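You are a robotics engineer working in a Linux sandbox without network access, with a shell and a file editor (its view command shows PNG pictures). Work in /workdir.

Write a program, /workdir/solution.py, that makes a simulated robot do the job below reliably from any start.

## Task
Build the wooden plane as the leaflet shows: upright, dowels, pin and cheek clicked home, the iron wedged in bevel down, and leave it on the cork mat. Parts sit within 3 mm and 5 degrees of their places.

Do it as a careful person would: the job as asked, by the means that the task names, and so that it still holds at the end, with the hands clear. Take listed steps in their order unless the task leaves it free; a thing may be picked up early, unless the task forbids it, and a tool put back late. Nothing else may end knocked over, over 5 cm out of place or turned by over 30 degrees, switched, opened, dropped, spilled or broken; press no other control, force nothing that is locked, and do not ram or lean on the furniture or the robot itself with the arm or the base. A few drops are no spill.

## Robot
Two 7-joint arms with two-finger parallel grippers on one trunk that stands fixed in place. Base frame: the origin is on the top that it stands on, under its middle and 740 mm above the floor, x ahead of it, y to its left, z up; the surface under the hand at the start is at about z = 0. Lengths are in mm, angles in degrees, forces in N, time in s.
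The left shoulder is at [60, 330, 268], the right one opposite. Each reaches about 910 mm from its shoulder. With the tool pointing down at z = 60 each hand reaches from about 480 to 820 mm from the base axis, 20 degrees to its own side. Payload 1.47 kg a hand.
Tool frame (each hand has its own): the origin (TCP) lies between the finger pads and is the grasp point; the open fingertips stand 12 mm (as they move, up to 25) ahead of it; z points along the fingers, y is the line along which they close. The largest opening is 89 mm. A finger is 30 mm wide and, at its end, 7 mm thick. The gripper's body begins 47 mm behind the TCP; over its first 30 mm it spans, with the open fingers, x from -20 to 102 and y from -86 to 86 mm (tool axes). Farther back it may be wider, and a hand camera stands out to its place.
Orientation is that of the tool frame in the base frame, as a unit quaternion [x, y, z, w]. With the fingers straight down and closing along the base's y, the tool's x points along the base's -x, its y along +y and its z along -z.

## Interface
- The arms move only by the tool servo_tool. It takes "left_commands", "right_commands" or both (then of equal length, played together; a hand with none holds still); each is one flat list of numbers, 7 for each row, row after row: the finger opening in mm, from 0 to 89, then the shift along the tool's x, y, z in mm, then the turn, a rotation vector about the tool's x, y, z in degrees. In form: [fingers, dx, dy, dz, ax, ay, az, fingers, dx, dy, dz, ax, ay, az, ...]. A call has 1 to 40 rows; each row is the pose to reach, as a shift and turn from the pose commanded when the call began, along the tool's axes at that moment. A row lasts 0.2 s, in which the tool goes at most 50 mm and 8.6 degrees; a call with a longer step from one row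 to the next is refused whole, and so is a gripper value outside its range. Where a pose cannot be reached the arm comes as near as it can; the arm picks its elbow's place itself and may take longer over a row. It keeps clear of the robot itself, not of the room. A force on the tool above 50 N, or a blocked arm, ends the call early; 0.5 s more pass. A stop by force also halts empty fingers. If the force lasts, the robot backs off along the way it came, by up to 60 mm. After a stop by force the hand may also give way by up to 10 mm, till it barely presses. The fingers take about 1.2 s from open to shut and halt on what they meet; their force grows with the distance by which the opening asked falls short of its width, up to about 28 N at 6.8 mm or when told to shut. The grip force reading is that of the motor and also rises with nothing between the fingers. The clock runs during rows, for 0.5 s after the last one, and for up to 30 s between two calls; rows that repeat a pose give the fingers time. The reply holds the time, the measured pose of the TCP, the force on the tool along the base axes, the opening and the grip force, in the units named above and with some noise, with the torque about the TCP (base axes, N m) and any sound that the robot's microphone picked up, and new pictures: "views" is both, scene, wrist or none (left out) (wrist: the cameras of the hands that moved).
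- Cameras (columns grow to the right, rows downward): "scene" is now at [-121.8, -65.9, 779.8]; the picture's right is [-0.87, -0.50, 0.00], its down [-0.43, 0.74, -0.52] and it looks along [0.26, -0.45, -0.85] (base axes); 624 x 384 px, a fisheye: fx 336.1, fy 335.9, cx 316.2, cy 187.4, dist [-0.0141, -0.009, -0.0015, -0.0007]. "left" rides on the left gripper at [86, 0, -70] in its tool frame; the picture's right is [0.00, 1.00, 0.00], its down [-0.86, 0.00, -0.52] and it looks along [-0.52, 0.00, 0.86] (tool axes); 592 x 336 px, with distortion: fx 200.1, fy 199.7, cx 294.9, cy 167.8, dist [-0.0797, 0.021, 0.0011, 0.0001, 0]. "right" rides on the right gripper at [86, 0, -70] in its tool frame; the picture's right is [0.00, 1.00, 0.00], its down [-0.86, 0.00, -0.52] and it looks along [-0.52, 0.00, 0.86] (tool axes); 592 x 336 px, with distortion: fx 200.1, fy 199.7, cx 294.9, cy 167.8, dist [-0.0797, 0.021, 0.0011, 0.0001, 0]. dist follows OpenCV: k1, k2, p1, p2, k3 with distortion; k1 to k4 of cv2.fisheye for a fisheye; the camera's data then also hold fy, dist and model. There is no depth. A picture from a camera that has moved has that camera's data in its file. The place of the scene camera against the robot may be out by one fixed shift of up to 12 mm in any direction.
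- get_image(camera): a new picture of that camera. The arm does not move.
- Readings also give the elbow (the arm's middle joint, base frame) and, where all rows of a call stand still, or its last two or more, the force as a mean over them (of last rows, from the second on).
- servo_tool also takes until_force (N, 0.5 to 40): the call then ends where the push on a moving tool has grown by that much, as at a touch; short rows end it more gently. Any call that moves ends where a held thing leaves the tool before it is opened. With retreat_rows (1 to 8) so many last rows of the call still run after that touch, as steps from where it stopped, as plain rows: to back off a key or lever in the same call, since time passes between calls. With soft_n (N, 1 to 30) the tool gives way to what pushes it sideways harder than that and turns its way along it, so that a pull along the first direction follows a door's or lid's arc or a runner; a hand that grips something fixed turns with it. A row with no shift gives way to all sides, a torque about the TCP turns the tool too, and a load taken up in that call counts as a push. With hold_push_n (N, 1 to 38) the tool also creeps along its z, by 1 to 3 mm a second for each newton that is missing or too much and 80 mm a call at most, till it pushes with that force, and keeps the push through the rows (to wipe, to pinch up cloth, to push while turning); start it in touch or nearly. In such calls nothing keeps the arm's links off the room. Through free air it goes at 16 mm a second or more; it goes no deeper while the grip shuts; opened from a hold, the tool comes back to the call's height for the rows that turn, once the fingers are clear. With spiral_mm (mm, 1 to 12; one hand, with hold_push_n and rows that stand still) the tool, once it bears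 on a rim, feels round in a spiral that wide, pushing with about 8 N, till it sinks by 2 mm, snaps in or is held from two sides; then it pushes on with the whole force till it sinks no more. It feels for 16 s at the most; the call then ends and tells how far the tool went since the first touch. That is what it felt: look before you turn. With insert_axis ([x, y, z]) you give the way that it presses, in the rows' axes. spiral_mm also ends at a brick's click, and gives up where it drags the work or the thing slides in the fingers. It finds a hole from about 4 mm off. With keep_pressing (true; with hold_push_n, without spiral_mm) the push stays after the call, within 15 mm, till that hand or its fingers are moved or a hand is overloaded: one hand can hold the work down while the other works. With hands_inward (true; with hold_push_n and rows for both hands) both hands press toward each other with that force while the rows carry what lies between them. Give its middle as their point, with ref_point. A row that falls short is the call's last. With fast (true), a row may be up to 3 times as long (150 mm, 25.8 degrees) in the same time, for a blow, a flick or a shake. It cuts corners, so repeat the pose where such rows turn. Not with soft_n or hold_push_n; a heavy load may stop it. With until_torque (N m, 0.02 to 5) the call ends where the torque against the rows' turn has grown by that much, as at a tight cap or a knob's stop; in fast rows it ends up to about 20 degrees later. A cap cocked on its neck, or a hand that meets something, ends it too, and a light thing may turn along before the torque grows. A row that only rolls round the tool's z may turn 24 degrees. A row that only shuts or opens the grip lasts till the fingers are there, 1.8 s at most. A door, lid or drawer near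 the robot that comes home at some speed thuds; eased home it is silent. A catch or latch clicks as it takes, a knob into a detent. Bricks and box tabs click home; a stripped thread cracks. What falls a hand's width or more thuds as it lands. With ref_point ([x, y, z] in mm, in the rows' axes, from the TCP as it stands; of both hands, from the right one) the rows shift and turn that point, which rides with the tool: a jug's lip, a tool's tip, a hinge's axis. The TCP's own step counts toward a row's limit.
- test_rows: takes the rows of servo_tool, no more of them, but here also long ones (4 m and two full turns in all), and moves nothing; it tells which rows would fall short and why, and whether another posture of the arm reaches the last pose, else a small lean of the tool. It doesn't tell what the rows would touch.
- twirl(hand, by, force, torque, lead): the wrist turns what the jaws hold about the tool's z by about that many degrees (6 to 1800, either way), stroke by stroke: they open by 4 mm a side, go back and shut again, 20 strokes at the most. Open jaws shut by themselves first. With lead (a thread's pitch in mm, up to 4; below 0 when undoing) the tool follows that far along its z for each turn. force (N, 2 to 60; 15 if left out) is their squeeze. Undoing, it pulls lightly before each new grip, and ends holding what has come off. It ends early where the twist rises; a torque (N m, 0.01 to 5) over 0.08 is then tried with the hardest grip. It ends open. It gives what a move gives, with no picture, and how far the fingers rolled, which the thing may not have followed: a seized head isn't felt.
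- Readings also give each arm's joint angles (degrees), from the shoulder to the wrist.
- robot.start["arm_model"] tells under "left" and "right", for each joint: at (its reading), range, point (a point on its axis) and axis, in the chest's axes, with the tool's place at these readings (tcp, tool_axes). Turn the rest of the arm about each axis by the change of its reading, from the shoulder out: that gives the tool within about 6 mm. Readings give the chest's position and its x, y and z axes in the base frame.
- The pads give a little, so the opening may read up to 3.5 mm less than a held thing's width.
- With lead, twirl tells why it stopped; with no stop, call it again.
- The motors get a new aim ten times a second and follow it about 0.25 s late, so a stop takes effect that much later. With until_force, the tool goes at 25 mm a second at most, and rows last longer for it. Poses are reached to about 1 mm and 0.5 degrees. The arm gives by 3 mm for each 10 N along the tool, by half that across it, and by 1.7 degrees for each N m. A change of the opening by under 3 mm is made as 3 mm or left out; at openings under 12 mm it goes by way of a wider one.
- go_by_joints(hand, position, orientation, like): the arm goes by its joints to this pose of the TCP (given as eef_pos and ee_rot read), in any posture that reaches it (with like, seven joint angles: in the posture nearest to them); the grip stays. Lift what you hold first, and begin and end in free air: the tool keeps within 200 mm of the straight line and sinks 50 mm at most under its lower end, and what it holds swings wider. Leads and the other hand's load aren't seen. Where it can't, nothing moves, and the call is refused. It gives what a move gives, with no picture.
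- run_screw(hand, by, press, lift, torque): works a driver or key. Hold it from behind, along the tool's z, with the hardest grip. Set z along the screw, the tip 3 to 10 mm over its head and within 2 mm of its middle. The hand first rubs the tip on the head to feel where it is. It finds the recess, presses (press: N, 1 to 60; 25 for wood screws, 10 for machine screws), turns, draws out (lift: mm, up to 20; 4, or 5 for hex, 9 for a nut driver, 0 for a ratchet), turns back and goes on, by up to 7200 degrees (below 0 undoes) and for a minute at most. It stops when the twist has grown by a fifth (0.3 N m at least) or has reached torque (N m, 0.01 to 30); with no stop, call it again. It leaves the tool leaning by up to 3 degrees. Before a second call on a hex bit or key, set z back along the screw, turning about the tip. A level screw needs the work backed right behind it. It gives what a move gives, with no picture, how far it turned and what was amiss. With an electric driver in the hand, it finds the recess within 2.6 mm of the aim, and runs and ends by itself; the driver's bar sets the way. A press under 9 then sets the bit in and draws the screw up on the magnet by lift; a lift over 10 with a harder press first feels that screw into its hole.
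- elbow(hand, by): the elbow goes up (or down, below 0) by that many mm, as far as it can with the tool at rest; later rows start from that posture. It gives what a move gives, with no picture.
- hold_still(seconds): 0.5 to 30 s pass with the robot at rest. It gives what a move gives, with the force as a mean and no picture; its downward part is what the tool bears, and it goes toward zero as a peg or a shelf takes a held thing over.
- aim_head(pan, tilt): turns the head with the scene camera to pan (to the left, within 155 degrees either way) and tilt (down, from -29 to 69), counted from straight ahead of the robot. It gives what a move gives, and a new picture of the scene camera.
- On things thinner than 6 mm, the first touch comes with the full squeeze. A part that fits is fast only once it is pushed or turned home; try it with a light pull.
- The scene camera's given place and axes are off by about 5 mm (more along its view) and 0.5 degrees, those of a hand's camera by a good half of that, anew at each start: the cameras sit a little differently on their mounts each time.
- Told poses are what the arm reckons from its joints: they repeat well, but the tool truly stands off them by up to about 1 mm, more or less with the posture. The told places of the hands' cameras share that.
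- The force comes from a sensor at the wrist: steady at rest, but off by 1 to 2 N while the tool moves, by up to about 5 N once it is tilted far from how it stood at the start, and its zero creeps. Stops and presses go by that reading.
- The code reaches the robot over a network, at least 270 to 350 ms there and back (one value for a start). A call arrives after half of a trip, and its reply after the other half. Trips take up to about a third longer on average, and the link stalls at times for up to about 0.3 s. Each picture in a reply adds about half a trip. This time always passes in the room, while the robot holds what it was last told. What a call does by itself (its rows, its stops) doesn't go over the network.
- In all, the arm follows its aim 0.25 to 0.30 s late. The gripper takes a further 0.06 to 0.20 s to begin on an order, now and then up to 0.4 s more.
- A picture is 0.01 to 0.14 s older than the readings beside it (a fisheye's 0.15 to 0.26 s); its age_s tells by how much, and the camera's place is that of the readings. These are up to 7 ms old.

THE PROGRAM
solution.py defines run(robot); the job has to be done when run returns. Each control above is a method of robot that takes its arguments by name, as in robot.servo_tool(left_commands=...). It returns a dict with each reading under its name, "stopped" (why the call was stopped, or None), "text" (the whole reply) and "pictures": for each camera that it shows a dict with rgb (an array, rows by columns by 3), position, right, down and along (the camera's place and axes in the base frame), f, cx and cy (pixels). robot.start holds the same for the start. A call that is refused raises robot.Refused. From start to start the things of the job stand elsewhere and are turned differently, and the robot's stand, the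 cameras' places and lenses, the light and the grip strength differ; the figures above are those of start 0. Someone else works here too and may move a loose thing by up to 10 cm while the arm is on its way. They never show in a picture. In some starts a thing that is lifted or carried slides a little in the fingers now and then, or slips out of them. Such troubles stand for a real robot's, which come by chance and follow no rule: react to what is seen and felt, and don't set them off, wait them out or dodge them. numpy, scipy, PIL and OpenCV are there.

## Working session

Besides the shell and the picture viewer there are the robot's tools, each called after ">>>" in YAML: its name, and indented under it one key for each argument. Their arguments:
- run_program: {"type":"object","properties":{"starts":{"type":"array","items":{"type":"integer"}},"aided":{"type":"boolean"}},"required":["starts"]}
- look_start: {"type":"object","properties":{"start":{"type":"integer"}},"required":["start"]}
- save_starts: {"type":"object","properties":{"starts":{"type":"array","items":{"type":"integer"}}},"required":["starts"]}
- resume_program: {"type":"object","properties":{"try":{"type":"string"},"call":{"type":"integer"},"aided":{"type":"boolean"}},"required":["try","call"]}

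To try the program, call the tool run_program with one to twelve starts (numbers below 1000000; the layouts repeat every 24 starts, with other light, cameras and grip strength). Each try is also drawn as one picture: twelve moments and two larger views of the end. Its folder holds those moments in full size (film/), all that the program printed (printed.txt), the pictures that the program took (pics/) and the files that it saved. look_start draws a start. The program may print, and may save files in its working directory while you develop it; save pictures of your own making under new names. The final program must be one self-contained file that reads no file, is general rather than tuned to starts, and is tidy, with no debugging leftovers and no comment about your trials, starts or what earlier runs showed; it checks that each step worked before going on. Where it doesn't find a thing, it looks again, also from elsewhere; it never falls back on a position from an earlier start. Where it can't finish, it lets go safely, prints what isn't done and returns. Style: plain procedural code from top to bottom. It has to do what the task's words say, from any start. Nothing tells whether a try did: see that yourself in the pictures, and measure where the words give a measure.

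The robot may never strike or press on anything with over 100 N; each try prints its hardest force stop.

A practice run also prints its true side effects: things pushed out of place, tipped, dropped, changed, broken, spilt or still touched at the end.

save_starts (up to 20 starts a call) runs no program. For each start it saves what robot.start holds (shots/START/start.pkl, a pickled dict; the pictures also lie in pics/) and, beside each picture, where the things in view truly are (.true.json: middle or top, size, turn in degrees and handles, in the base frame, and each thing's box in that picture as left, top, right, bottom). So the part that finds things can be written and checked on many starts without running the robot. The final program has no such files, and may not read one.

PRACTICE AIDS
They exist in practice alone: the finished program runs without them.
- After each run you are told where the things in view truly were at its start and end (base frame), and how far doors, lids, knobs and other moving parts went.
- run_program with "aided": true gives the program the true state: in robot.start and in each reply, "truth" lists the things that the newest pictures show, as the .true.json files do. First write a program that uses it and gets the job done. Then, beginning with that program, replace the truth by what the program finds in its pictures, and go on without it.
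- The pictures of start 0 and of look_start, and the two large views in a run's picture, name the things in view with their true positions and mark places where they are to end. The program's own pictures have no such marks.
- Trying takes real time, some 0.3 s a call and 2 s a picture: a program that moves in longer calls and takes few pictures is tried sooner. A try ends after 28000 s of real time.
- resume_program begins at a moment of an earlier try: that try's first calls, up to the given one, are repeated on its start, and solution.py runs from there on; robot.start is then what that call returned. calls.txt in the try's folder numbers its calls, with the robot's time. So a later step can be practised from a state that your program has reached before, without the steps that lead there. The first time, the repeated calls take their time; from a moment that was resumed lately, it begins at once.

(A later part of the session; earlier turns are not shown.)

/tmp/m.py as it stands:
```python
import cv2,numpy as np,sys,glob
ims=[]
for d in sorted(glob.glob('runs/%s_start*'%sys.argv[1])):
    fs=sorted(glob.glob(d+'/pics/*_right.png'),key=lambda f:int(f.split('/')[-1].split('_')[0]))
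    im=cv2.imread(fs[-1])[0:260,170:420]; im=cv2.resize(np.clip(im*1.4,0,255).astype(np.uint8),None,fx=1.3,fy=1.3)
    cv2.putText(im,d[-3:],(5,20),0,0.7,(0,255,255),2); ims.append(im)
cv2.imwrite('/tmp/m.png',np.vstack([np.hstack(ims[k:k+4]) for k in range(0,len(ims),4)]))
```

View /tmp/r305.png

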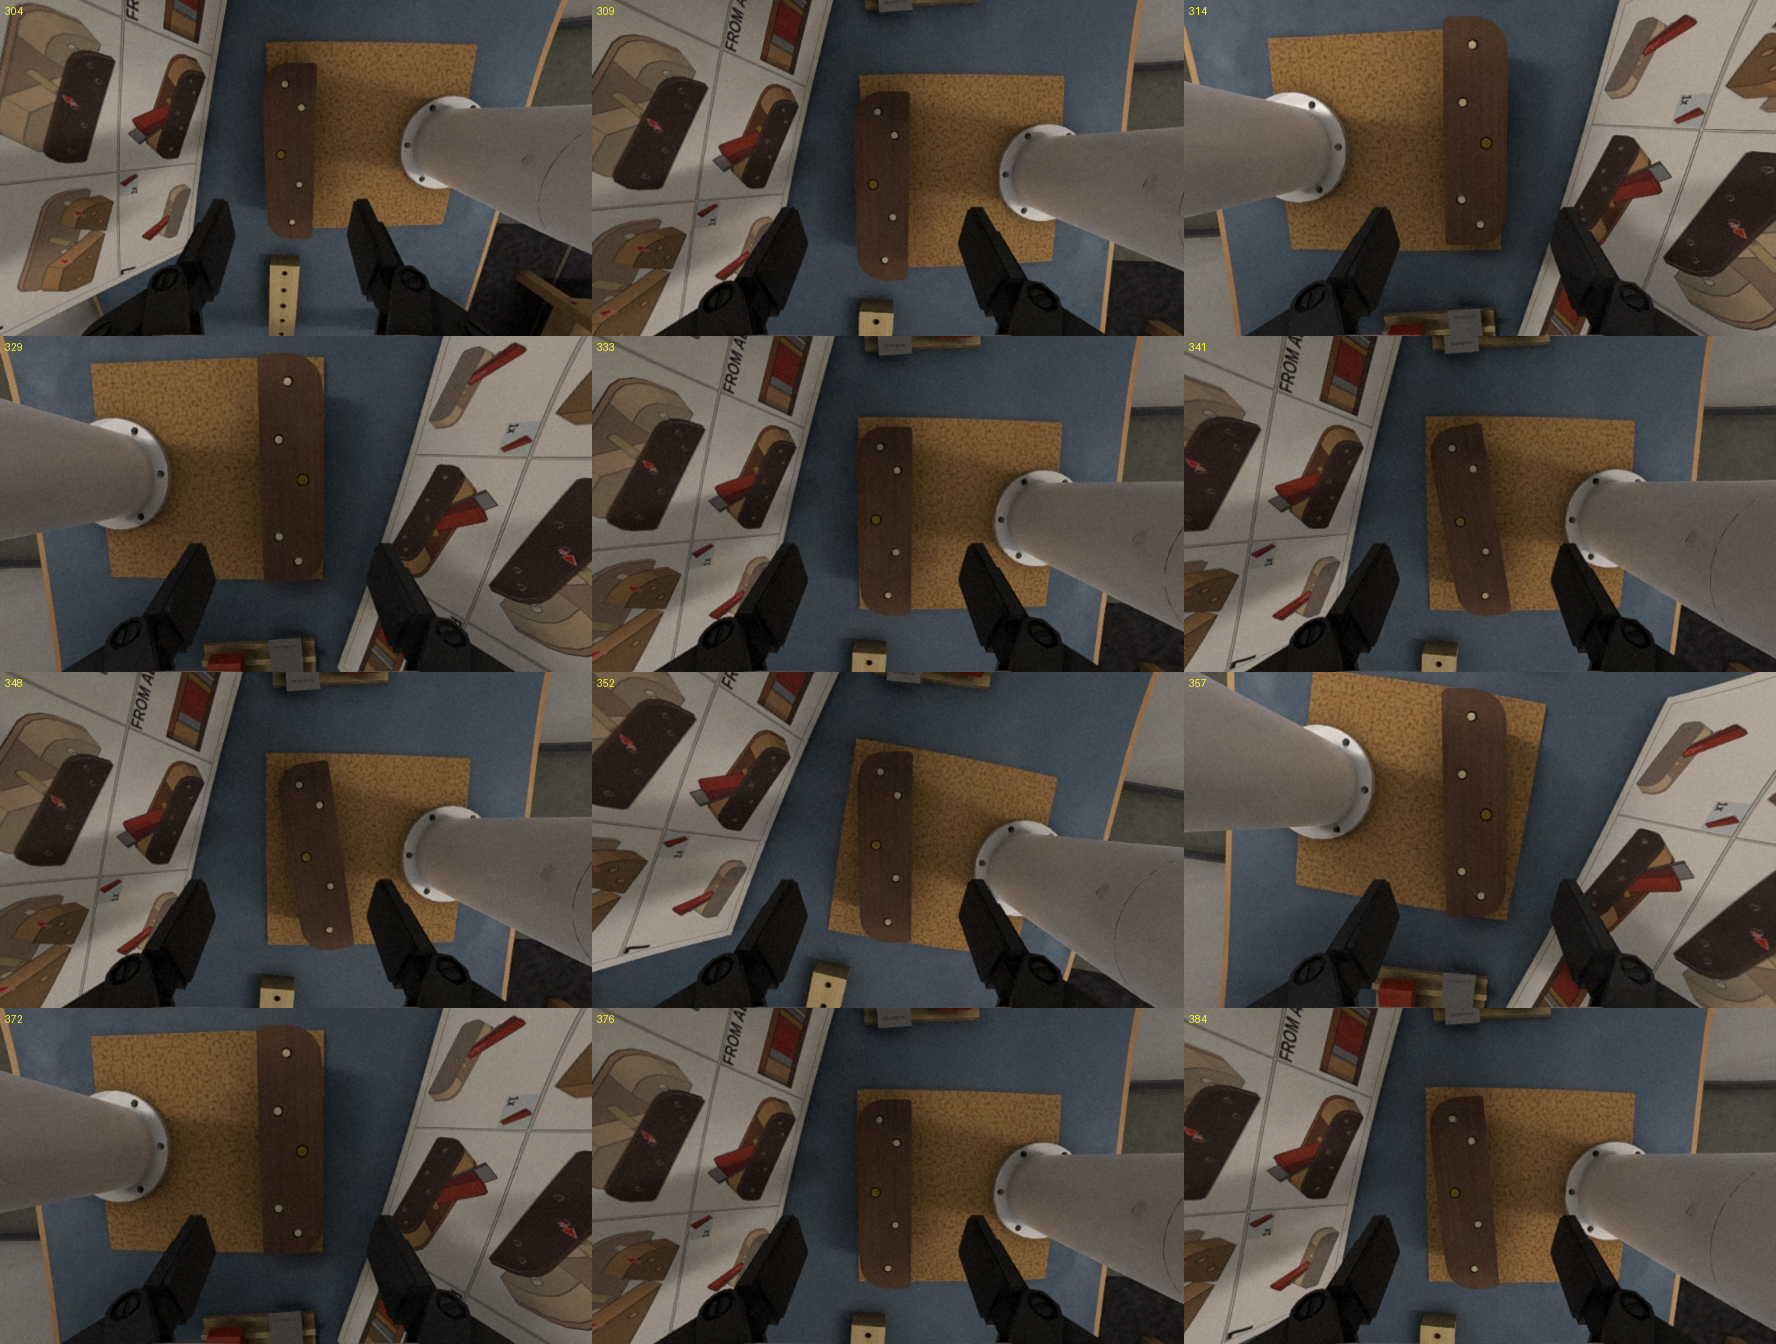

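```bash
cd /workdir && ls runs/100_start305 && sed -n 386,440p runs/100_start305/calls.txt | tr '\n' ';'; grep -n "def lay_body" -A22 solution.py; grep -n "^def follow" -A32 solution.py; grep -l "did not roll" runs/*/printed.txt
```

```text
calls.txt
film
film.png
pics
printed.txt
solution.py
386 756.6 s test_rows;387 757.0 s test_rows;388 759.1 s servo_tool;389 759.5 s test_rows;390 759.8 s get_image;391 761.9 s servo_tool;392 767.0 s servo_tool;393 773.2 s servo_tool;394 774.8 s servo_tool;395 777.0 s servo_tool;396 779.3 s servo_tool;397 780.8 s servo_tool;398 782.8 s servo_tool;399 785.3 s servo_tool;400 785.8 s test_rows;401 786.2 s test_rows;402 788.0 s servo_tool;403 788.3 s test_rows;404 788.6 s get_image;405 789.9 s test_rows;406 791.4 s servo_tool;407 791.8 s test_rows;408 792.1 s get_image;409 793.7 s test_rows;410 794.1 s test_rows;411 801.7 s servo_tool;412 802.1 s test_rows;413 802.5 s get_image;414 804.2 s servo_tool;415 809.3 s servo_tool;416 811.4 s servo_tool;417 813.2 s servo_tool;418 815.7 s servo_tool;419 819.5 s servo_tool;420 819.9 s test_rows;421 822.0 s servo_tool;422 823.9 s servo_tool;423 825.2 s servo_tool;424 828.5 s servo_tool;425 834.6 s servo_tool;426 839.8 s servo_tool;427 841.3 s servo_tool;428 843.2 s servo_tool;429 845.6 s servo_tool;430 846.0 s get_image;431 846.7 s test_rows;432 855.7 s servo_tool;433 856.1 s test_rows;434 856.4 s get_image;435 857.6 s test_rows;436 857.9 s test_rows;437 865.3 s servo_tool;438 865.7 s test_rows;439 866.1 s get_image;440 867.8 s servo_tool;1395:def lay_body(name="body", slack=20):
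1396-    """Lays the cherry cheek, with all that is on it, where the arm can work on all of it."""
1397-    site = state["at"]["mat"] @ flat(68, 0, MAT_TOP, -90)
1398-    distance, angle = apart(state["at"][name], site)
1399-    if name == "cherry" or distance > slack or angle > 10:
1400-        places = [(side * x, yaw + side * skew, lean) for x, skew in ((50, 0), (60, 0), (60, 12))
1401-                  for lean in (-15, -25, -35, -45) for side, yaw in ((1, 0), (-1, 180))]
1402-        bring(name, edge_grips(places, 1.5), 52, site, wood_solid("cherry")[1])
1403-    state["at"]["body"] = state["at"][name]
1404-
1405-
1406-def end_miss(picture, end):
1407-    """How far the held rod's chamfered end is seen off this point along the fingers' width, as a level shift."""
1408-    toward, misses = unit((picture["told"][:3, 3] - end) * [1, 1, 0]), np.arange(-11, 14, 0.2)
1409-    tints = sample(picture["tint"], project(picture, end + (2.7 + misses[:, None]) * toward))
1410-    rod, beyond = np.median(tints[:20], 0), np.median(tints[-20:], 0)
1411-    miss = misses[np.cumsum((tints - (rod + beyond) / 2) @ (rod - beyond)).argmax()]
1412-    return toward * miss * (np.linalg.norm(rod - beyond) > 0.15)
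1413-
1414-
1415-def reach_rod(number, hold):
1416-    """Hovers over a rod that stands in its slot, or that has been stood up after a fall; gives the tool pose on it."""
1417-    radius = rod_solid(number)[1][:, 0].max()
289:def follow(poses, rest=1, **options):
290-    """Plays the poses as rows, repeats the last one rest times, and tells why it stopped early, if it did."""
291-    poses = list(poses) + [poses[-1]] * rest
292-    while True:
293-        start, part, poses = state["aim"], poses[:40], poses[40:]
294-        rows = rows_for(part, start, state["opening"])
295-        stopped = take_in(state["robot"].servo_tool(right_commands=rows, **options))["stopped"] or ""
296-        if "row's line" in stopped:
297-            line = [pose for a, b in zip([start] + part, part) for pose in between(a, b, 0.25)]
298-            state["aim"] = min(line, key=lambda pose: np.linalg.norm(pose[:3, 3] - state["tool"][:3, 3]))
299-        elif not stopped:
300-            state["aim"] = part[-1]
301-        if state["held"] and ("left the tool" in stopped or state["width"] < state["held"]["width"] - 4):
302-            state["let go"], state["held"] = state["tool"], None
303-            raise Setback("the part slipped out of the fingers")
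304-        if stopped or not poses:
305-            return stopped
306-
307-
308-def glide(poses):
309-    """Follows poses through free air and tells whether the last one was reached."""
310-    for _ in range(2):
311-        stopped = follow(poses)
312-        distance, angle = apart(poses[-1], state["tool"])
313-        if not stopped and distance < 2 and angle < 2:
314-            return True
315-        state["aim"] = state["tool"]
316-        if stopped or distance > 15:
317-            break
318-        poses = between(state["aim"], poses[-1])
319-    return False
320-
321-
runs/049_start122/printed.txt
runs/061_start202/printed.txt
runs/076_start262/printed.txt
runs/082_start281/printed.txt
runs/084_start293/printed.txt
runs/084_start295/printed.txt
runs/100_start305/printed.txt
```

>>> run_program:
  starts: [312,313,314,315,316,317,318,319,320,321,322,323]

```text
start 312: the program ran to its end; ended at 698 s after 359 calls; force stops 0; side effects: none; picture: runs/101_start312/film.png
truly, at the start (base frame, mm): cork mat top [165.0, -330.0, 4.0], turned -90.0 degrees; cherry plane cheek middle [193.0, -329.0, 9.0], turned -100.0 degrees; heel block middle [172.0, -112.0, 20.0], turned -115.0 degrees; toe block middle [80.0, -119.0, 20.0], turned -89.0 degrees; thick plane iron middle [243.0, -558.0, 18.0], turned -104.0 degrees; plane wedge middle [175.0, -542.0, 21.0], turned -104.0 degrees; plane dowel middle [280.0, -42.0, 36.0], turned -89.0 degrees; plane dowel middle [280.0, -76.0, 36.0], turned -89.0 degrees; plane dowel middle [281.0, -144.0, 36.0], turned -89.0 degrees; plane dowel middle [281.0, -178.0, 36.0], turned -89.0 degrees; brass cross pin middle [280.0, -110.0, 36.0], turned -89.0 degrees; walnut plane cheek middle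 [22.0, -527.0, 5.0], turned -72.0 degrees; dowel block middle [280.0, -110.0, 12.0], turned -89.0 degrees; ribbed rest middle [209.0, -550.0, 8.0], turned -104.0 degrees; wooden plane leaflet middle [440.0, -332.0, 133.0], turned -97.0 degrees; raised panel middle [225.0, 108.0, 9.0], turned -90.0 degrees
truly, at the end (base frame, mm): cork mat top [165.0, -330.0, 4.0], turned -90.0 degrees; cherry plane cheek middle [279.0, -334.0, 30.0], turned -90.0 degrees; heel block middle [254.0, -296.0, 30.0], turned -90.0 degrees; toe block middle [254.0, -395.0, 30.0], turned -90.0 degrees; thick plane iron middle [254.0, -314.0, 46.0], turned -90.0 degrees; plane wedge middle [255.0, -320.0, 51.0], turned -90.0 degrees; brass cross pin middle [252.0, -341.0, 39.0], turned -90.0 degrees; walnut plane cheek middle [229.0, -334.0, 30.0], turned -90.0 degrees; wooden plane leaflet middle [440.0, -332.0, 133.0], turned -97.0 degrees; dowel block middle [280.0, -110.0, 12.0], turned -89.0 degrees; ribbed rest middle [209.0, -550.0, 8.0], turned -104.0 degrees; panelled door leaflet middle [479.0, 420.0, 133.0], turned -90.0 degrees; raised panel middle [225.0, 200.0, 9.0], turned -90.0 degrees; raised panel middle [225.0, 108.0, 9.0], turned -90.0 degrees
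The plane is built.

start 313: the program ran to its end; ended at 776 s after 375 calls; force stops 0; side effects: none; picture: runs/101_start313/film.png
truly, at the start (base frame, mm): cork mat top [165.0, -330.0, 4.0], turned -90.0 degrees; cherry plane cheek middle [222.0, -339.0, 9.0], turned -90.0 degrees; heel block middle [200.0, -125.0, 20.0], turned -85.0 degrees; toe block middle [5.0, -156.0, 20.0], turned -73.0 degrees; thick plane iron middle [313.0, -581.0, 18.0], turned -104.0 degrees; plane wedge middle [245.0, -564.0, 21.0], turned -104.0 degrees; plane dowel middle [273.0, -31.0, 36.0], turned -86.0 degrees; plane dowel middle [276.0, -65.0, 36.0], turned -86.0 degrees; plane dowel middle [281.0, -133.0, 36.0], turned -86.0 degrees; plane dowel middle [283.0, -167.0, 36.0], turned -86.0 degrees; brass cross pin middle [278.0, -99.0, 36.0], turned -86.0 degrees; walnut plane cheek middle [113.0, -615.0, 5.0], turned -87.0 degrees; wooden plane leaflet middle [455.0, -259.0, 133.0], turned -100.0 degrees; dowel block middle [278.0, -99.0, 12.0], turned -86.0 degrees; raised panel middle [225.0, 108.0, 9.0], turned -90.0 degrees; ribbed rest middle [279.0, -573.0, 8.0], turned -104.0 degrees
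truly, at the end (base frame, mm): cork mat top [165.0, -330.0, 4.0], turned -90.0 degrees; cherry plane cheek middle [276.0, -333.0, 30.0], turned -90.0 degrees; heel block middle [252.0, -295.0, 30.0], turned -90.0 degrees; toe block middle [252.0, -394.0, 30.0], turned -90.0 degrees; thick plane iron middle [251.0, -314.0, 46.0], turned -90.0 degrees; plane wedge middle [251.0, -319.0, 51.0], turned -90.0 degrees; brass cross pin middle [250.0, -340.0, 39.0], turned -90.0 degrees; walnut plane cheek middle [227.0, -333.0, 30.0], turned -90.0 degrees; wooden plane leaflet middle [455.0, -259.0, 133.0], turned -100.0 degrees; dowel block middle [279.0, -99.0, 12.0], turned -86.0 degrees; ribbed rest middle [279.0, -573.0, 8.0], turned -104.0 degrees; panelled door leaflet middle [479.0, 420.0, 133.0], turned -90.0 degrees; raised panel middle [225.0, 200.0, 9.0], turned -90.0 degrees; raised panel middle [225.0, 108.0, 9.0], turned -90.0 degrees
The plane is built.

start 314: the program ran to its end; ended at 762 s after 374 calls; force stops 0; side effects: none; picture: runs/101_start314/film.png
truly, at the start (base frame, mm): cork mat top [165.0, -330.0, 4.0], turned -90.0 degrees; cherry plane cheek middle [210.0, -329.0, 9.0], turned -94.0 degrees; heel block middle [191.0, -115.0, 20.0], turned -82.0 degrees; toe block middle [53.0, -147.0, 20.0], turned -92.0 degrees; thick plane iron middle [255.0, -586.0, 18.0], turned -90.0 degrees; plane wedge middle [185.0, -586.0, 21.0], turned -90.0 degrees; plane dowel middle [288.0, -26.0, 36.0], turned -97.0 degrees; plane dowel middle [284.0, -59.0, 36.0], turned -97.0 degrees; plane dowel middle [275.0, -127.0, 36.0], turned -97.0 degrees; plane dowel middle [270.0, -160.0, 36.0], turned -97.0 degrees;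 brass cross pin middle [279.0, -93.0, 36.0], turned -97.0 degrees; walnut plane cheek middle [73.0, -600.0, 5.0], turned -80.0 degrees; dowel block middle [279.0, -93.0, 12.0], turned -97.0 degrees; ribbed rest middle [220.0, -586.0, 8.0], turned -90.0 degrees; wooden plane leaflet middle [508.0, -321.0, 133.0], turned -94.0 degrees; raised panel middle [225.0, 108.0, 9.0], turned -90.0 degrees
truly, at the end (base frame, mm): cork mat top [165.0, -330.0, 4.0], turned -90.0 degrees; cherry plane cheek middle [278.0, -335.0, 30.0], turned -91.0 degrees; heel block middle [254.0, -296.0, 30.0], turned -91.0 degrees; toe block middle [252.0, -395.0, 30.0], turned -91.0 degrees; thick plane iron middle [254.0, -314.0, 46.0], turned -91.0 degrees; plane wedge middle [253.0, -320.0, 51.0], turned -92.0 degrees; plane dowel middle [253.0, -262.0, 28.0], turned -91.0 degrees; plane dowel middle [252.0, -308.0, 20.0], turned -91.0 degrees; plane dowel middle [250.0, -388.0, 18.0], turned -91.0 degrees; plane dowel middle [250.0, -410.0, 34.0], turned 89.0 degrees; brass cross pin middle [251.0, -341.0, 39.0], turned -91.0 degrees; walnut plane cheek middle [228.0, -334.0, 30.0], turned -91.0 degrees; wooden plane leaflet middle [508.0, -321.0, 133.0], turned -94.0 degrees; dowel block middle [279.0, -93.0, 12.0], turned -97.0 degrees; ribbed rest middle [220.0, -586.0, 8.0], turned -90.0 degrees; panelled door leaflet middle [479.0, 420.0, 133.0], turned -90.0 degrees
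The plane is built.

start 315: the program ran to its end; ended at 791 s after 378 calls; force stops 0; side effects: none; picture: runs/101_start315/film.png
truly, at the start (base frame, mm): cork mat top [165.0, -330.0, 4.0], turned -90.0 degrees; cherry plane cheek middle [184.0, -338.0, 9.0], turned -82.0 degrees; heel block middle [149.0, -89.0, 20.0], turned -97.0 degrees; toe block middle [37.0, -136.0, 20.0], turned -85.0 degrees; thick plane iron middle [263.0, -568.0, 18.0], turned -116.0 degrees; plane wedge middle [200.0, -537.0, 21.0], turned -116.0 degrees; plane dowel middle [330.0, -11.0, 36.0], turned -104.0 degrees; plane dowel middle [322.0, -44.0, 36.0], turned -104.0 degrees; plane dowel middle [305.0, -110.0, 36.0], turned -104.0 degrees; plane dowel middle [297.0, -143.0, 36.0], turned -104.0 degrees; brass cross pin middle [313.0, -77.0, 36.0], turned -104.0 degrees; walnut plane cheek middle [62.0, -617.0, 5.0], turned -71.0 degrees; dowel block middle [313.0, -77.0, 12.0], turned -104.0 degrees; raised panel middle [225.0, 108.0, 9.0], turned -90.0 degrees; wooden plane leaflet middle [499.0, -374.0, 133.0], turned -94.0 degrees; ribbed rest middle [232.0, -552.0, 8.0], turned -116.0 degrees
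truly, at the end (base frame, mm): cork mat top [165.0, -330.0, 4.0], turned -90.0 degrees; cherry plane cheek middle [278.0, -334.0, 30.0], turned -90.0 degrees; heel block middle [253.0, -296.0, 30.0], turned -90.0 degrees; toe block middle [253.0, -395.0, 30.0], turned -90.0 degrees; thick plane iron middle [253.0, -314.0, 46.0], turned -91.0 degrees; plane wedge middle [254.0, -318.0, 52.0], turned -90.0 degrees; plane dowel middle [252.0, -261.0, 28.0], turned -90.0 degrees; plane dowel middle [252.0, -307.0, 20.0], turned -90.0 degrees; brass cross pin middle [252.0, -340.0, 39.0], turned -90.0 degrees; walnut plane cheek middle [228.0, -333.0, 30.0], turned -90.0 degrees; wooden plane leaflet middle [499.0, -374.0, 133.0], turned -94.0 degrees; ribbed rest middle [232.0, -552.0, 8.0], turned -116.0 degrees; dowel block middle [313.0, -76.0, 12.0], turned -104.0 degrees; panelled door leaflet middle [479.0, 420.0, 133.0], turned -90.0 degrees; raised panel middle [225.0, 200.0, 9.0], turned -90.0 degrees; raised panel middle [225.0, 108.0, 9.0], turned -90.0 degrees
The plane is built.

start 316: the program ran to its end; ended at 937 s after 442 calls; force stops 0; side effects: none; picture: runs/101_start316/film.png
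truly, at the start (base frame, mm): cork mat top [165.0, -330.0, 4.0], turned -90.0 degrees; cherry plane cheek middle [223.0, -336.0, 9.0], turned -91.0 degrees; heel block middle [142.0, -94.0, 20.0], turned -83.0 degrees; toe block middle [56.0, -136.0, 20.0], turned -64.0 degrees; thick plane iron middle [246.0, -566.0, 18.0], turned -72.0 degrees; plane wedge middle [180.0, -588.0, 21.0], turned -72.0 degrees; plane dowel middle [289.0, -50.0, 36.0], turned -67.0 degrees; plane dowel middle [302.0, -81.0, 36.0], turned -67.0 degrees; plane dowel middle [329.0, -144.0, 36.0], turned -67.0 degrees; plane dowel middle [342.0, -175.0, 36.0], turned -67.0 degrees; brass cross pin middle [316.0, -112.0, 36.0], turned -67.0 degrees; walnut plane cheek middle [0.0, -573.0, 5.0], turned -94.0 degrees; dowel block middle [316.0, -112.0, 12.0], turned -67.0 degrees; ribbed rest middle [213.0, -577.0, 8.0], turned -72.0 degrees; raised panel middle [225.0, 108.0, 9.0], turned -90.0 degrees; raised panel middle [225.0, 200.0, 9.0], turned -90.0 degrees
truly, at the end (base frame, mm): cork mat top [165.0, -330.0, 4.0], turned -90.0 degrees; cherry plane cheek middle [277.0, -334.0, 30.0], turned -91.0 degrees; heel block middle [253.0, -296.0, 30.0], turned -91.0 degrees; toe block middle [252.0, -395.0, 30.0], turned -91.0 degrees; thick plane iron middle [253.0, -314.0, 46.0], turned -91.0 degrees; plane wedge middle [254.0, -319.0, 52.0], turned -90.0 degrees; plane dowel middle [252.0, -262.0, 28.0], turned -91.0 degrees; plane dowel middle [252.0, -308.0, 20.0], turned -91.0 degrees; plane dowel middle [251.0, -388.0, 18.0], turned 90.0 degrees; plane dowel middle [250.0, -410.0, 34.0], turned -91.0 degrees; brass cross pin middle [251.0, -341.0, 39.0], turned -91.0 degrees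; walnut plane cheek middle [228.0, -333.0, 30.0], turned -91.0 degrees; wooden plane leaflet middle [454.0, -451.0, 133.0], turned -77.0 degrees; dowel block middle [315.0, -113.0, 12.0], turned -66.0 degrees; ribbed rest middle [213.0, -577.0, 8.0], turned -72.0 degrees; panelled door leaflet middle [479.0, 420.0, 133.0], turned -90.0 degrees
Could not click in the second dowel: the part slipped out of the fingers.
Could not fit the toe block: the part slipped out of the fingers.
The plane is built.

start 317: the program ran to its end; ended at 771 s after 377 calls; force stops 0; side effects: none; picture: runs/101_start317/film.png
truly, at the start (base frame, mm): cork mat top [165.0, -330.0, 4.0], turned -90.0 degrees; cherry plane cheek middle [186.0, -332.0, 9.0], turned -89.0 degrees; heel block middle [151.0, -114.0, 20.0], turned -91.0 degrees; toe block middle [45.0, -136.0, 20.0], turned -76.0 degrees; thick plane iron middle [239.0, -528.0, 18.0], turned -76.0 degrees; plane wedge middle [171.0, -545.0, 21.0], turned -76.0 degrees; plane dowel middle [232.0, -82.0, 36.0], turned -83.0 degrees; plane dowel middle [236.0, -116.0, 36.0], turned -83.0 degrees; brass cross pin middle [228.0, -48.0, 36.0], turned -83.0 degrees; walnut plane cheek middle [35.0, -552.0, 5.0], turned -66.0 degrees; dowel block middle [228.0, -48.0, 12.0], turned -83.0 degrees; ribbed rest middle [205.0, -537.0, 8.0], turned -76.0 degrees; wooden plane leaflet middle [468.0, -403.0, 133.0], turned -102.0 degrees; raised panel middle [225.0, 108.0, 9.0], turned -90.0 degrees; raised panel middle [225.0, 200.0, 9.0], turned -90.0 degrees
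truly, at the end (base frame, mm): cork mat top [165.0, -330.0, 4.0], turned -90.0 degrees; cherry plane cheek middle [277.0, -333.0, 30.0], turned -91.0 degrees; heel block middle [253.0, -295.0, 30.0], turned -91.0 degrees; toe block middle [252.0, -394.0, 30.0], turned -91.0 degrees; thick plane iron middle [253.0, -313.0, 46.0], turned -91.0 degrees; plane wedge middle [254.0, -319.0, 51.0], turned -91.0 degrees; brass cross pin middle [251.0, -340.0, 39.0], turned -90.0 degrees; walnut plane cheek middle [228.0, -333.0, 30.0], turned -91.0 degrees; wooden plane leaflet middle [468.0, -403.0, 133.0], turned -102.0 degrees; ribbed rest middle [205.0, -537.0, 8.0], turned -76.0 degrees; dowel block middle [230.0, -49.0, 12.0], turned -84.0 degrees; panelled door leaflet middle [479.0, 420.0, 133.0], turned -90.0 degrees; raised panel middle [225.0, 200.0, 9.0], turned -90.0 degrees; raised panel middle [225.0, 108.0, 9.0], turned -90.0 degrees
The plane is built.

start 318: the program ran to its end; ended at 909 s after 452 calls; force stops 0; side effects: none; picture: runs/101_start318/film.png
truly, at the start (base frame, mm): cork mat top [165.0, -330.0, 4.0], turned -90.0 degrees; cherry plane cheek middle [208.0, -334.0, 9.0], turned -92.0 degrees; heel block middle [161.0, -96.0, 20.0], turned -88.0 degrees; toe block middle [14.0, -115.0, 20.0], turned -85.0 degrees; thick plane iron middle [263.0, -583.0, 18.0], turned -99.0 degrees; plane wedge middle [194.0, -572.0, 21.0], turned -99.0 degrees; plane dowel middle [231.0, -36.0, 36.0], turned -77.0 degrees; plane dowel middle [239.0, -69.0, 36.0], turned -77.0 degrees; plane dowel middle [254.0, -135.0, 36.0], turned -77.0 degrees; plane dowel middle [261.0, -168.0, 36.0], turned -77.0 degrees; brass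 cross pin middle [246.0, -102.0, 36.0], turned -77.0 degrees; walnut plane cheek middle [33.0, -604.0, 5.0], turned -91.0 degrees; ribbed rest middle [229.0, -578.0, 8.0], turned -99.0 degrees; dowel block middle [246.0, -102.0, 12.0], turned -77.0 degrees; raised panel middle [225.0, 108.0, 9.0], turned -90.0 degrees; wooden plane leaflet middle [438.0, -376.0, 133.0], turned -96.0 degrees
truly, at the end (base frame, mm): cork mat top [165.0, -330.0, 4.0], turned -90.0 degrees; cherry plane cheek middle [279.0, -333.0, 30.0], turned -90.0 degrees; heel block middle [255.0, -295.0, 30.0], turned -91.0 degrees; toe block middle [254.0, -394.0, 30.0], turned -90.0 degrees; thick plane iron middle [256.0, -313.0, 46.0], turned -91.0 degrees; plane wedge middle [256.0, -319.0, 51.0], turned -91.0 degrees; brass cross pin middle [253.0, -339.0, 39.0], turned -90.0 degrees; walnut plane cheek middle [230.0, -333.0, 30.0], turned -90.0 degrees; wooden plane leaflet middle [438.0, -376.0, 133.0], turned -96.0 degrees; dowel block middle [246.0, -102.0, 12.0], turned -77.0 degrees; ribbed rest middle [229.0, -578.0, 8.0], turned -99.0 degrees; panelled door leaflet middle [479.0, 420.0, 133.0], turned -90.0 degrees; raised panel middle [225.0, 200.0, 9.0], turned -90.0 degrees; raised panel middle [225.0, 108.0, 9.0], turned -90.0 degrees
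Could not fit the toe block: the fingers did not close on the part.
Could not fit the toe block: the part has slid in the fingers.
The plane is built.

start 319: the program ran to its end; ended at 781 s after 392 calls; force stops 0; side effects: none; picture: runs/101_start319/film.png
truly, at the start (base frame, mm): cork mat top [165.0, -330.0, 4.0], turned -90.0 degrees; cherry plane cheek middle [224.0, -335.0, 9.0], turned -79.0 degrees; heel block middle [175.0, -120.0, 20.0], turned -105.0 degrees; toe block middle [63.0, -88.0, 20.0], turned -94.0 degrees; thick plane iron middle [277.0, -597.0, 18.0], turned -109.0 degrees; plane wedge middle [211.0, -575.0, 21.0], turned -109.0 degrees; plane dowel middle [271.0, -43.0, 36.0], turned -92.0 degrees; plane dowel middle [270.0, -77.0, 36.0], turned -92.0 degrees; plane dowel middle [268.0, -145.0, 36.0], turned -92.0 degrees; plane dowel middle [267.0, -179.0, 36.0], turned -92.0 degrees; brass cross pin middle [269.0, -111.0, 36.0], turned -92.0 degrees; walnut plane cheek middle [54.0, -595.0, 5.0], turned -99.0 degrees; ribbed rest middle [244.0, -586.0, 8.0], turned -109.0 degrees; dowel block middle [269.0, -111.0, 12.0], turned -92.0 degrees; wooden plane leaflet middle [451.0, -280.0, 133.0], turned -83.0 degrees; raised panel middle [225.0, 108.0, 9.0], turned -90.0 degrees
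truly, at the end (base frame, mm): cork mat top [165.0, -330.0, 4.0], turned -90.0 degrees; cherry plane cheek middle [277.0, -334.0, 30.0], turned -90.0 degrees; heel block middle [252.0, -296.0, 30.0], turned -90.0 degrees; toe block middle [252.0, -395.0, 30.0], turned -90.0 degrees; thick plane iron middle [252.0, -314.0, 46.0], turned -90.0 degrees; plane wedge middle [252.0, -319.0, 52.0], turned -89.0 degrees; plane dowel middle [251.0, -262.0, 28.0], turned -90.0 degrees; plane dowel middle [251.0, -308.0, 20.0], turned -90.0 degrees; plane dowel middle [251.0, -388.0, 18.0], turned -90.0 degrees; plane dowel middle [251.0, -410.0, 34.0], turned 90.0 degrees; brass cross pin middle [251.0, -341.0, 39.0], turned -90.0 degrees; walnut plane cheek middle [228.0, -334.0, 30.0], turned -90.0 degrees; wooden plane leaflet middle [451.0, -280.0, 133.0], turned -83.0 degrees; dowel block middle [268.0, -112.0, 12.0], turned -92.0 degrees; ribbed rest middle [244.0, -586.0, 8.0], turned -109.0 degrees; panelled door leaflet middle [479.0, 420.0, 133.0], turned -90.0 degrees
Could not lay out the cherry cheek: the fingers met something on their way down.
The plane is built.

start 320: the program ran to its end; ended at 747 s after 379 calls; force stops 0; side effects: none; picture: runs/101_start320/film.png
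truly, at the start (base frame, mm): cork mat top [165.0, -330.0, 4.0], turned -90.0 degrees; cherry plane cheek middle [193.0, -333.0, 9.0], turned -82.0 degrees; heel block middle [184.0, -85.0, 20.0], turned -95.0 degrees; toe block middle [108.0, -130.0, 20.0], turned -85.0 degrees; thick plane iron middle [286.0, -522.0, 18.0], turned -90.0 degrees; plane wedge middle [216.0, -522.0, 21.0], turned -90.0 degrees; plane dowel middle [283.0, -51.0, 36.0], turned -97.0 degrees; plane dowel middle [279.0, -85.0, 36.0], turned -97.0 degrees; plane dowel middle [271.0, -152.0, 36.0], turned -97.0 degrees; plane dowel middle [267.0, -186.0, 36.0], turned -97.0 degrees; brass cross pin middle [275.0, -118.0, 36.0], turned -97.0 degrees; walnut plane cheek middle [98.0, -580.0, 5.0], turned -83.0 degrees; wooden plane leaflet middle [496.0, -277.0, 133.0], turned -86.0 degrees; ribbed rest middle [251.0, -522.0, 8.0], turned -90.0 degrees; dowel block middle [275.0, -118.0, 12.0], turned -97.0 degrees; raised panel middle [225.0, 108.0, 9.0], turned -90.0 degrees
truly, at the end (base frame, mm): cork mat top [165.0, -330.0, 4.0], turned -90.0 degrees; cherry plane cheek middle [278.0, -335.0, 30.0], turned -90.0 degrees; heel block middle [253.0, -296.0, 30.0], turned -90.0 degrees; toe block middle [253.0, -396.0, 30.0], turned -90.0 degrees; thick plane iron middle [253.0, -315.0, 46.0], turned -90.0 degrees; plane wedge middle [253.0, -319.0, 52.0], turned -91.0 degrees; brass cross pin middle [251.0, -341.0, 39.0], turned -90.0 degrees; walnut plane cheek middle [228.0, -334.0, 30.0], turned -90.0 degrees; wooden plane leaflet middle [496.0, -277.0, 133.0], turned -86.0 degrees; ribbed rest middle [251.0, -522.0, 8.0], turned -90.0 degrees; dowel block middle [278.0,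 -119.0, 12.0], turned -98.0 degrees; panelled door leaflet middle [479.0, 420.0, 133.0], turned -90.0 degrees; raised panel middle [225.0, 200.0, 9.0], turned -90.0 degrees; raised panel middle [225.0, 108.0, 9.0], turned -90.0 degrees
Could not fit the heel block: the part slipped out of the fingers.
The plane is built.

start 321: the program ran to its end; ended at 844 s after 411 calls; force stops 0; side effects: none; picture: runs/101_start321/film.png
truly, at the start (base frame, mm): cork mat top [165.0, -330.0, 4.0], turned -90.0 degrees; cherry plane cheek middle [168.0, -338.0, 9.0], turned -98.0 degrees; heel block middle [171.0, -124.0, 20.0], turned -88.0 degrees; toe block middle [45.0, -143.0, 20.0], turned -98.0 degrees; thick plane iron middle [234.0, -553.0, 18.0], turned -94.0 degrees; plane wedge middle [164.0, -548.0, 21.0], turned -94.0 degrees; plane dowel middle [303.0, -40.0, 36.0], turned -105.0 degrees; plane dowel middle [294.0, -73.0, 36.0], turned -105.0 degrees; plane dowel middle [277.0, -139.0, 36.0], turned -105.0 degrees; plane dowel middle [268.0, -172.0, 36.0], turned -105.0 degrees; brass cross pin middle [285.0, -106.0, 36.0], turned -105.0 degrees; walnut plane cheek middle [24.0, -581.0, 5.0], turned -75.0 degrees; dowel block middle [285.0, -106.0, 12.0], turned -105.0 degrees; ribbed rest middle [199.0, -550.0, 8.0], turned -94.0 degrees; raised panel middle [225.0, 108.0, 9.0], turned -90.0 degrees; wooden plane leaflet middle [464.0, -370.0, 133.0], turned -96.0 degrees
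truly, at the end (base frame, mm): cork mat top [165.0, -330.0, 4.0], turned -90.0 degrees; cherry plane cheek middle [276.0, -331.0, 30.0], turned -90.0 degrees; heel block middle [251.0, -293.0, 30.0], turned -90.0 degrees; toe block middle [251.0, -392.0, 30.0], turned -90.0 degrees; thick plane iron middle [251.0, -311.0, 46.0], turned -90.0 degrees; plane wedge middle [251.0, -316.0, 52.0], turned -90.0 degrees; plane dowel middle [250.0, -258.0, 28.0], turned -90.0 degrees; plane dowel middle [250.0, -304.0, 20.0], turned -90.0 degrees; plane dowel middle [250.0, -384.0, 18.0], turned -90.0 degrees; plane dowel middle [250.0, -407.0, 34.0], turned 90.0 degrees; brass cross pin middle [250.0, -337.0, 39.0], turned -90.0 degrees; walnut plane cheek middle [227.0, -330.0, 30.0], turned -90.0 degrees; wooden plane leaflet middle [464.0, -370.0, 133.0], turned -96.0 degrees; dowel block middle [286.0, -107.0, 12.0], turned -105.0 degrees; ribbed rest middle [199.0, -550.0, 8.0], turned -94.0 degrees; panelled door leaflet middle [479.0, 420.0, 133.0], turned -90.0 degrees
Could not lay out the cherry cheek: the hand was kept from a pose.
Could not fit the heel block: the fingers met something on their way down.
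The plane is built.

start 322: the program ran to its end; ended at 751 s after 382 calls; force stops 0; side effects: none; picture: runs/101_start322/film.png
truly, at the start (base frame, mm): cork mat top [165.0, -330.0, 4.0], turned -90.0 degrees; cherry plane cheek middle [182.0, -325.0, 9.0], turned -104.0 degrees; heel block middle [180.0, -80.0, 20.0], turned -77.0 degrees; toe block middle [28.0, -119.0, 20.0], turned -86.0 degrees; thick plane iron middle [331.0, -570.0, 18.0], turned -104.0 degrees; walnut plane cheek middle [8.0, -569.0, 5.0], turned -78.0 degrees; wooden plane leaflet middle [465.0, -246.0, 133.0], turned -98.0 degrees; ribbed rest middle [297.0, -562.0, 8.0], turned -104.0 degrees; dowel block middle [285.0, -108.0, 12.0], turned -88.0 degrees; raised panel middle [225.0, 108.0, 9.0], turned -90.0 degrees
truly, at the end (base frame, mm): cork mat top [165.0, -330.0, 4.0], turned -90.0 degrees; cherry plane cheek middle [276.0, -336.0, 30.0], turned -89.0 degrees; heel block middle [251.0, -298.0, 30.0], turned -89.0 degrees; toe block middle [252.0, -397.0, 30.0], turned -89.0 degrees; thick plane iron middle [251.0, -317.0, 46.0], turned -89.0 degrees; plane wedge middle [252.0, -322.0, 52.0], turned -89.0 degrees; brass cross pin middle [250.0, -343.0, 39.0], turned -89.0 degrees; walnut plane cheek middle [227.0, -336.0, 30.0], turned -89.0 degrees; wooden plane leaflet middle [465.0, -246.0, 133.0], turned -98.0 degrees; dowel block middle [285.0, -108.0, 12.0], turned -87.0 degrees; ribbed rest middle [297.0, -562.0, 8.0], turned -104.0 degrees; panelled door leaflet middle [479.0, 420.0, 133.0], turned -90.0 degrees; raised panel middle [225.0, 200.0, 9.0], turned -90.0 degrees; raised panel middle [225.0, 108.0, 9.0], turned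 -90.0 degrees
The plane is built.

start 323: the program ran to its end; ended at 836 s after 422 calls; force stops 0; side effects: none; picture: runs/101_start323/film.png
truly, at the start (base frame, mm): cork mat top [165.0, -330.0, 4.0], turned -90.0 degrees; cherry plane cheek middle [186.0, -331.0, 9.0], turned -88.0 degrees; heel block middle [166.0, -93.0, 20.0], turned -108.0 degrees; toe block middle [74.0, -80.0, 20.0], turned -77.0 degrees; thick plane iron middle [261.0, -550.0, 18.0], turned -87.0 degrees; plane wedge middle [191.0, -554.0, 21.0], turned -87.0 degrees; plane dowel middle [305.0, -45.0, 36.0], turned -94.0 degrees; plane dowel middle [303.0, -79.0, 36.0], turned -94.0 degrees; plane dowel middle [298.0, -147.0, 36.0], turned -94.0 degrees; plane dowel middle [296.0, -181.0, 36.0], turned -94.0 degrees; brass cross pin middle [301.0, -113.0, 36.0], turned -94.0 degrees; walnut plane cheek middle [57.0, -589.0, 5.0], turned -71.0 degrees; ribbed rest middle [226.0, -552.0, 8.0], turned -87.0 degrees; dowel block middle [301.0, -113.0, 12.0], turned -94.0 degrees; wooden plane leaflet middle [475.0, -302.0, 133.0], turned -98.0 degrees; raised panel middle [225.0, 108.0, 9.0], turned -90.0 degrees
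truly, at the end (base frame, mm): cork mat top [165.0, -330.0, 4.0], turned -90.0 degrees; cherry plane cheek middle [278.0, -334.0, 30.0], turned -91.0 degrees; heel block middle [253.0, -295.0, 30.0], turned -91.0 degrees; toe block middle [252.0, -394.0, 30.0], turned -91.0 degrees; thick plane iron middle [254.0, -313.0, 46.0], turned -91.0 degrees; plane wedge middle [253.0, -319.0, 51.0], turned -91.0 degrees; plane dowel middle [252.0, -261.0, 28.0], turned -91.0 degrees; brass cross pin middle [251.0, -340.0, 39.0], turned -91.0 degrees; walnut plane cheek middle [228.0, -333.0, 30.0], turned -91.0 degrees; wooden plane leaflet middle [475.0, -302.0, 133.0], turned -98.0 degrees; dowel block middle [300.0, -113.0, 12.0], turned -94.0 degrees; ribbed rest middle [228.0, -552.0, 8.0], turned -87.0 degrees; panelled door leaflet middle [479.0, 420.0, 133.0], turned -90.0 degrees; raised panel middle [225.0, 200.0, 9.0], turned -90.0 degrees; raised panel middle [225.0, 108.0, 9.0], turned -90.0 degrees
Could not wedge the iron in: the part has slid in the fingers.
The plane is built.
```

```bash
cd /workdir && python3 /tmp/m.py 101 && md5sum solution.py
```

```text
a63ee98b5733bd2a87ab9bbb99f23b6a  solution.py
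```

View /tmp/m.png

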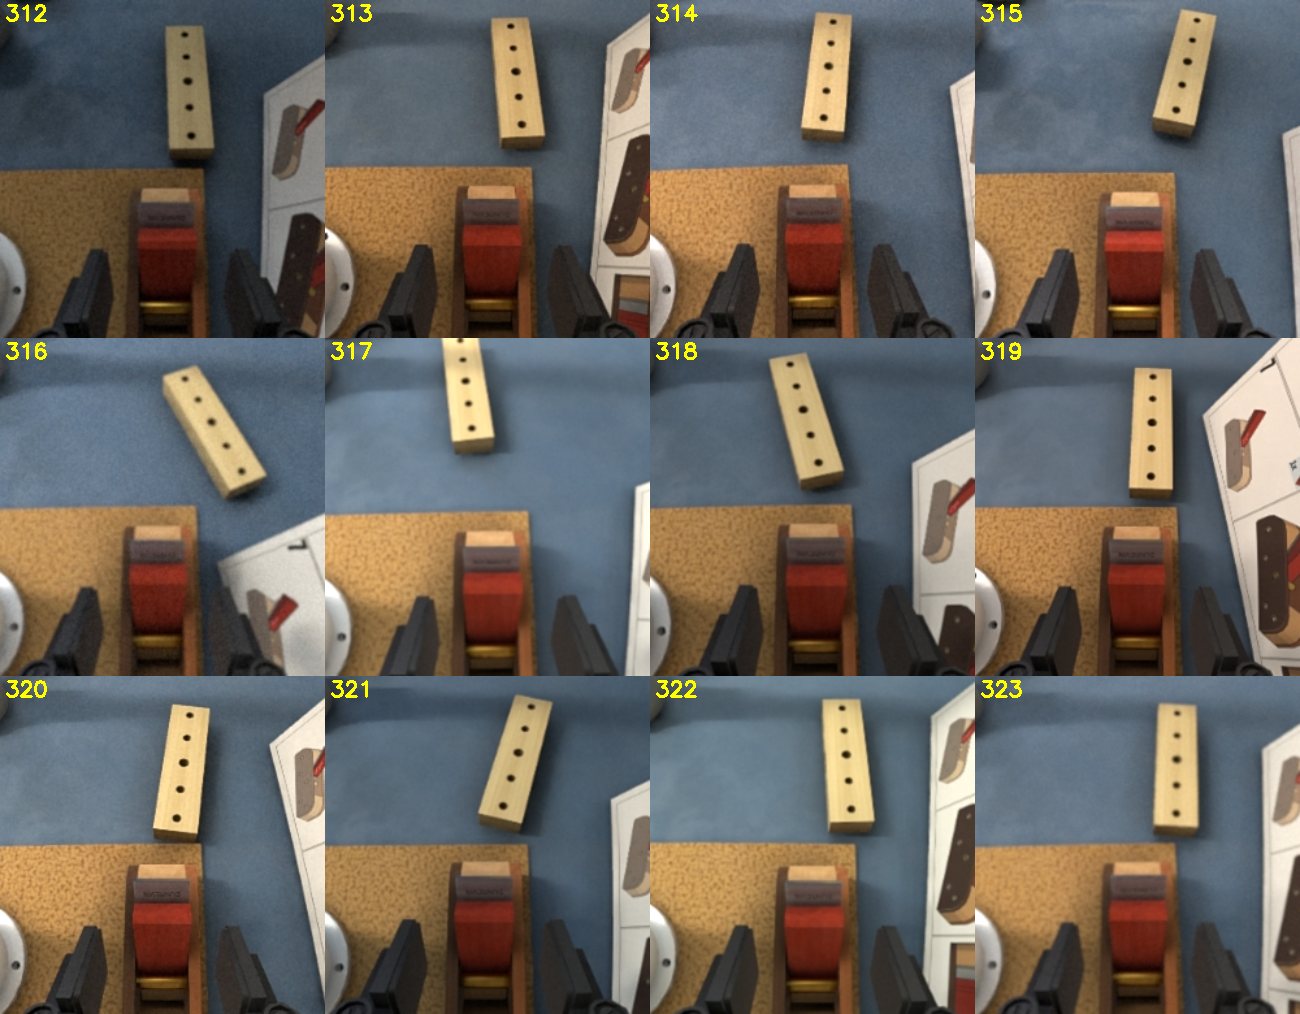

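View /workdir/runs/101_start316/film.png

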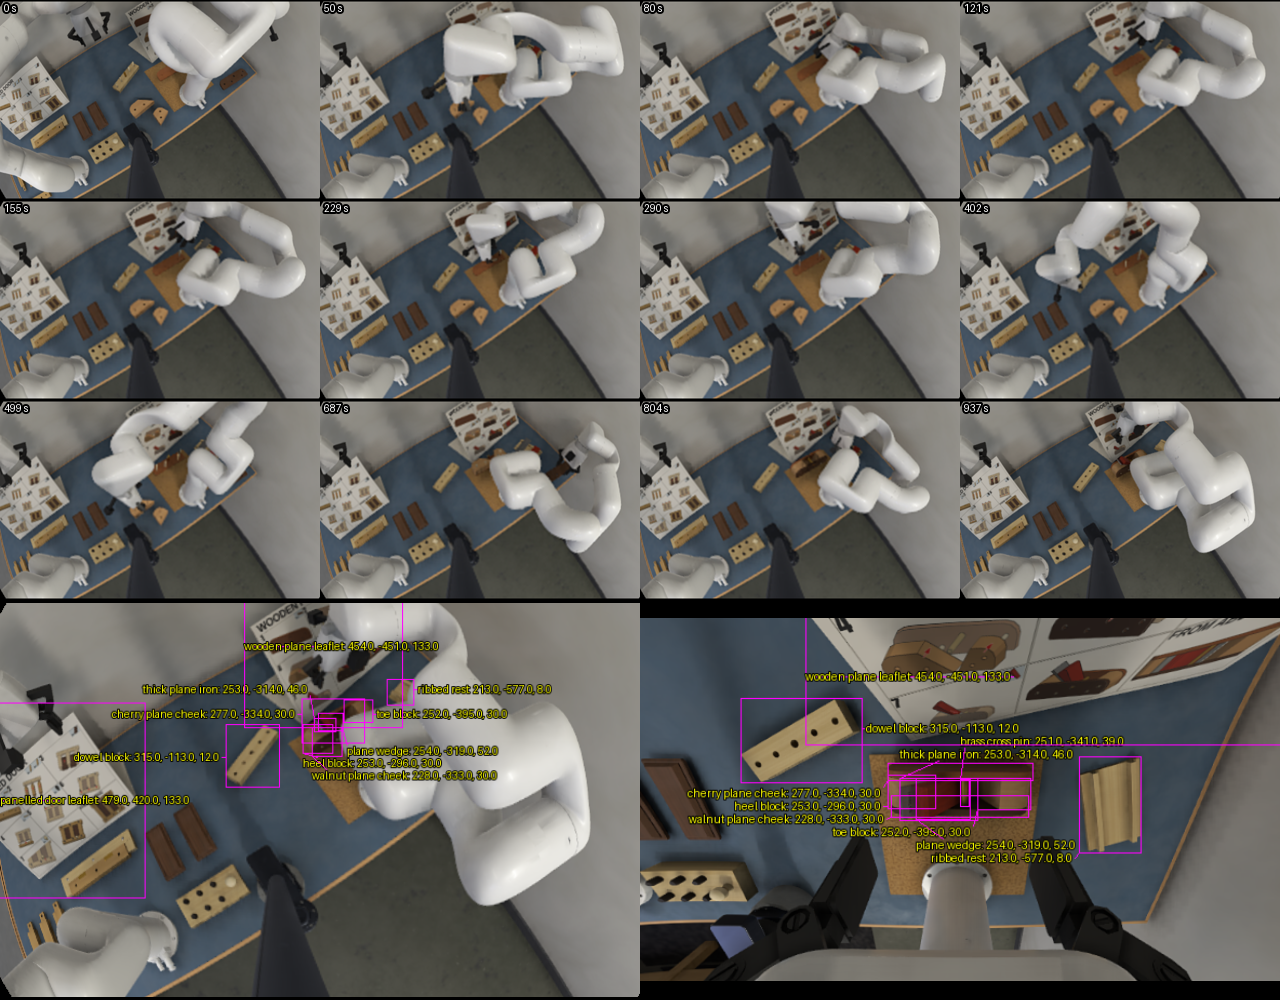

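```bash
cd /workdir && grep -H "Could not" runs/100_start*/printed.txt runs/101_start*/printed.txt; echo; grep -c "The plane is built" runs/10[01]_start*/printed.txt | grep -c ":1"; for d in runs/10[01]_start*; do cmp -s $d/solution.py solution.py || echo differs $d; done; grep -nE "open\(|pickle|truth|imwrite|imread|\.save\(|#|start [0-9]|trial" solution.py | head -20; grep -nE "^(import|from) " solution.py; python3 -m py_compile solution.py && echo compiles
```

```text
runs/100_start301/printed.txt:Could not wedge the iron in: the part has slid in the fingers.
runs/100_start305/printed.txt:Could not roll the body upright: the body did not roll onto its sole.
runs/100_start305/printed.txt:Could not roll the body upright: the body did not roll onto its sole.
runs/100_start310/printed.txt:Could not fit the toe block: the part has slid in the fingers.
runs/101_start316/printed.txt:Could not click in the second dowel: the part slipped out of the fingers.
runs/101_start316/printed.txt:Could not fit the toe block: the part slipped out of the fingers.
runs/101_start318/printed.txt:Could not fit the toe block: the fingers did not close on the part.
runs/101_start318/printed.txt:Could not fit the toe block: the part has slid in the fingers.
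runs/101_start319/printed.txt:Could not lay out the cherry cheek: the fingers met something on their way down.
runs/101_start320/printed.txt:Could not fit the heel block: the part slipped out of the fingers.
runs/101_start321/printed.txt:Could not lay out the cherry cheek: the hand was kept from a pose.
runs/101_start321/printed.txt:Could not fit the heel block: the fingers met something on their way down.
runs/101_start323/printed.txt:Could not wedge the iron in: the part has slid in the fingers.

24
35:# ln(red / green) and ln(green / blue), counted from those of the blue table.
47:# ---------------------------------------------------------------- geometry
128:# ---------------------------------------------------------------- the arm's model
264:# ---------------------------------------------------------------- moving
366:# ---------------------------------------------------------------- the hand camera
463:# ---------------------------------------------------------------- parts with holes
556:# ---------------------------------------------------------------- things by their outlines
664:# ---------------------------------------------------------------- finding things
727:    # Edges in shade lose their tint, so that only the top face shows.
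885:# ---------------------------------------------------------------- a rod that has left the fingers
1007:# ---------------------------------------------------------------- a larger part that has left the fingers
1090:# ---------------------------------------------------------------- handling parts
1180:# ---------------------------------------------------------------- picking up what has fallen
1182:# The middle of a part's grips, other places for them along its x, and the fingertips' heights over that middle.
1377:# ---------------------------------------------------------------- the leaflet's steps
5:from the cherry cheek toward the walnut one, with z = 0 on the face that the part lies on.
9:import itertools
11:import cv2
12:import numpy as np
13:from scipy.optimize import least_squares, minimize
14:from scipy.spatial import ConvexHull
15:from scipy.spatial.transform import Rotation
compiles
```

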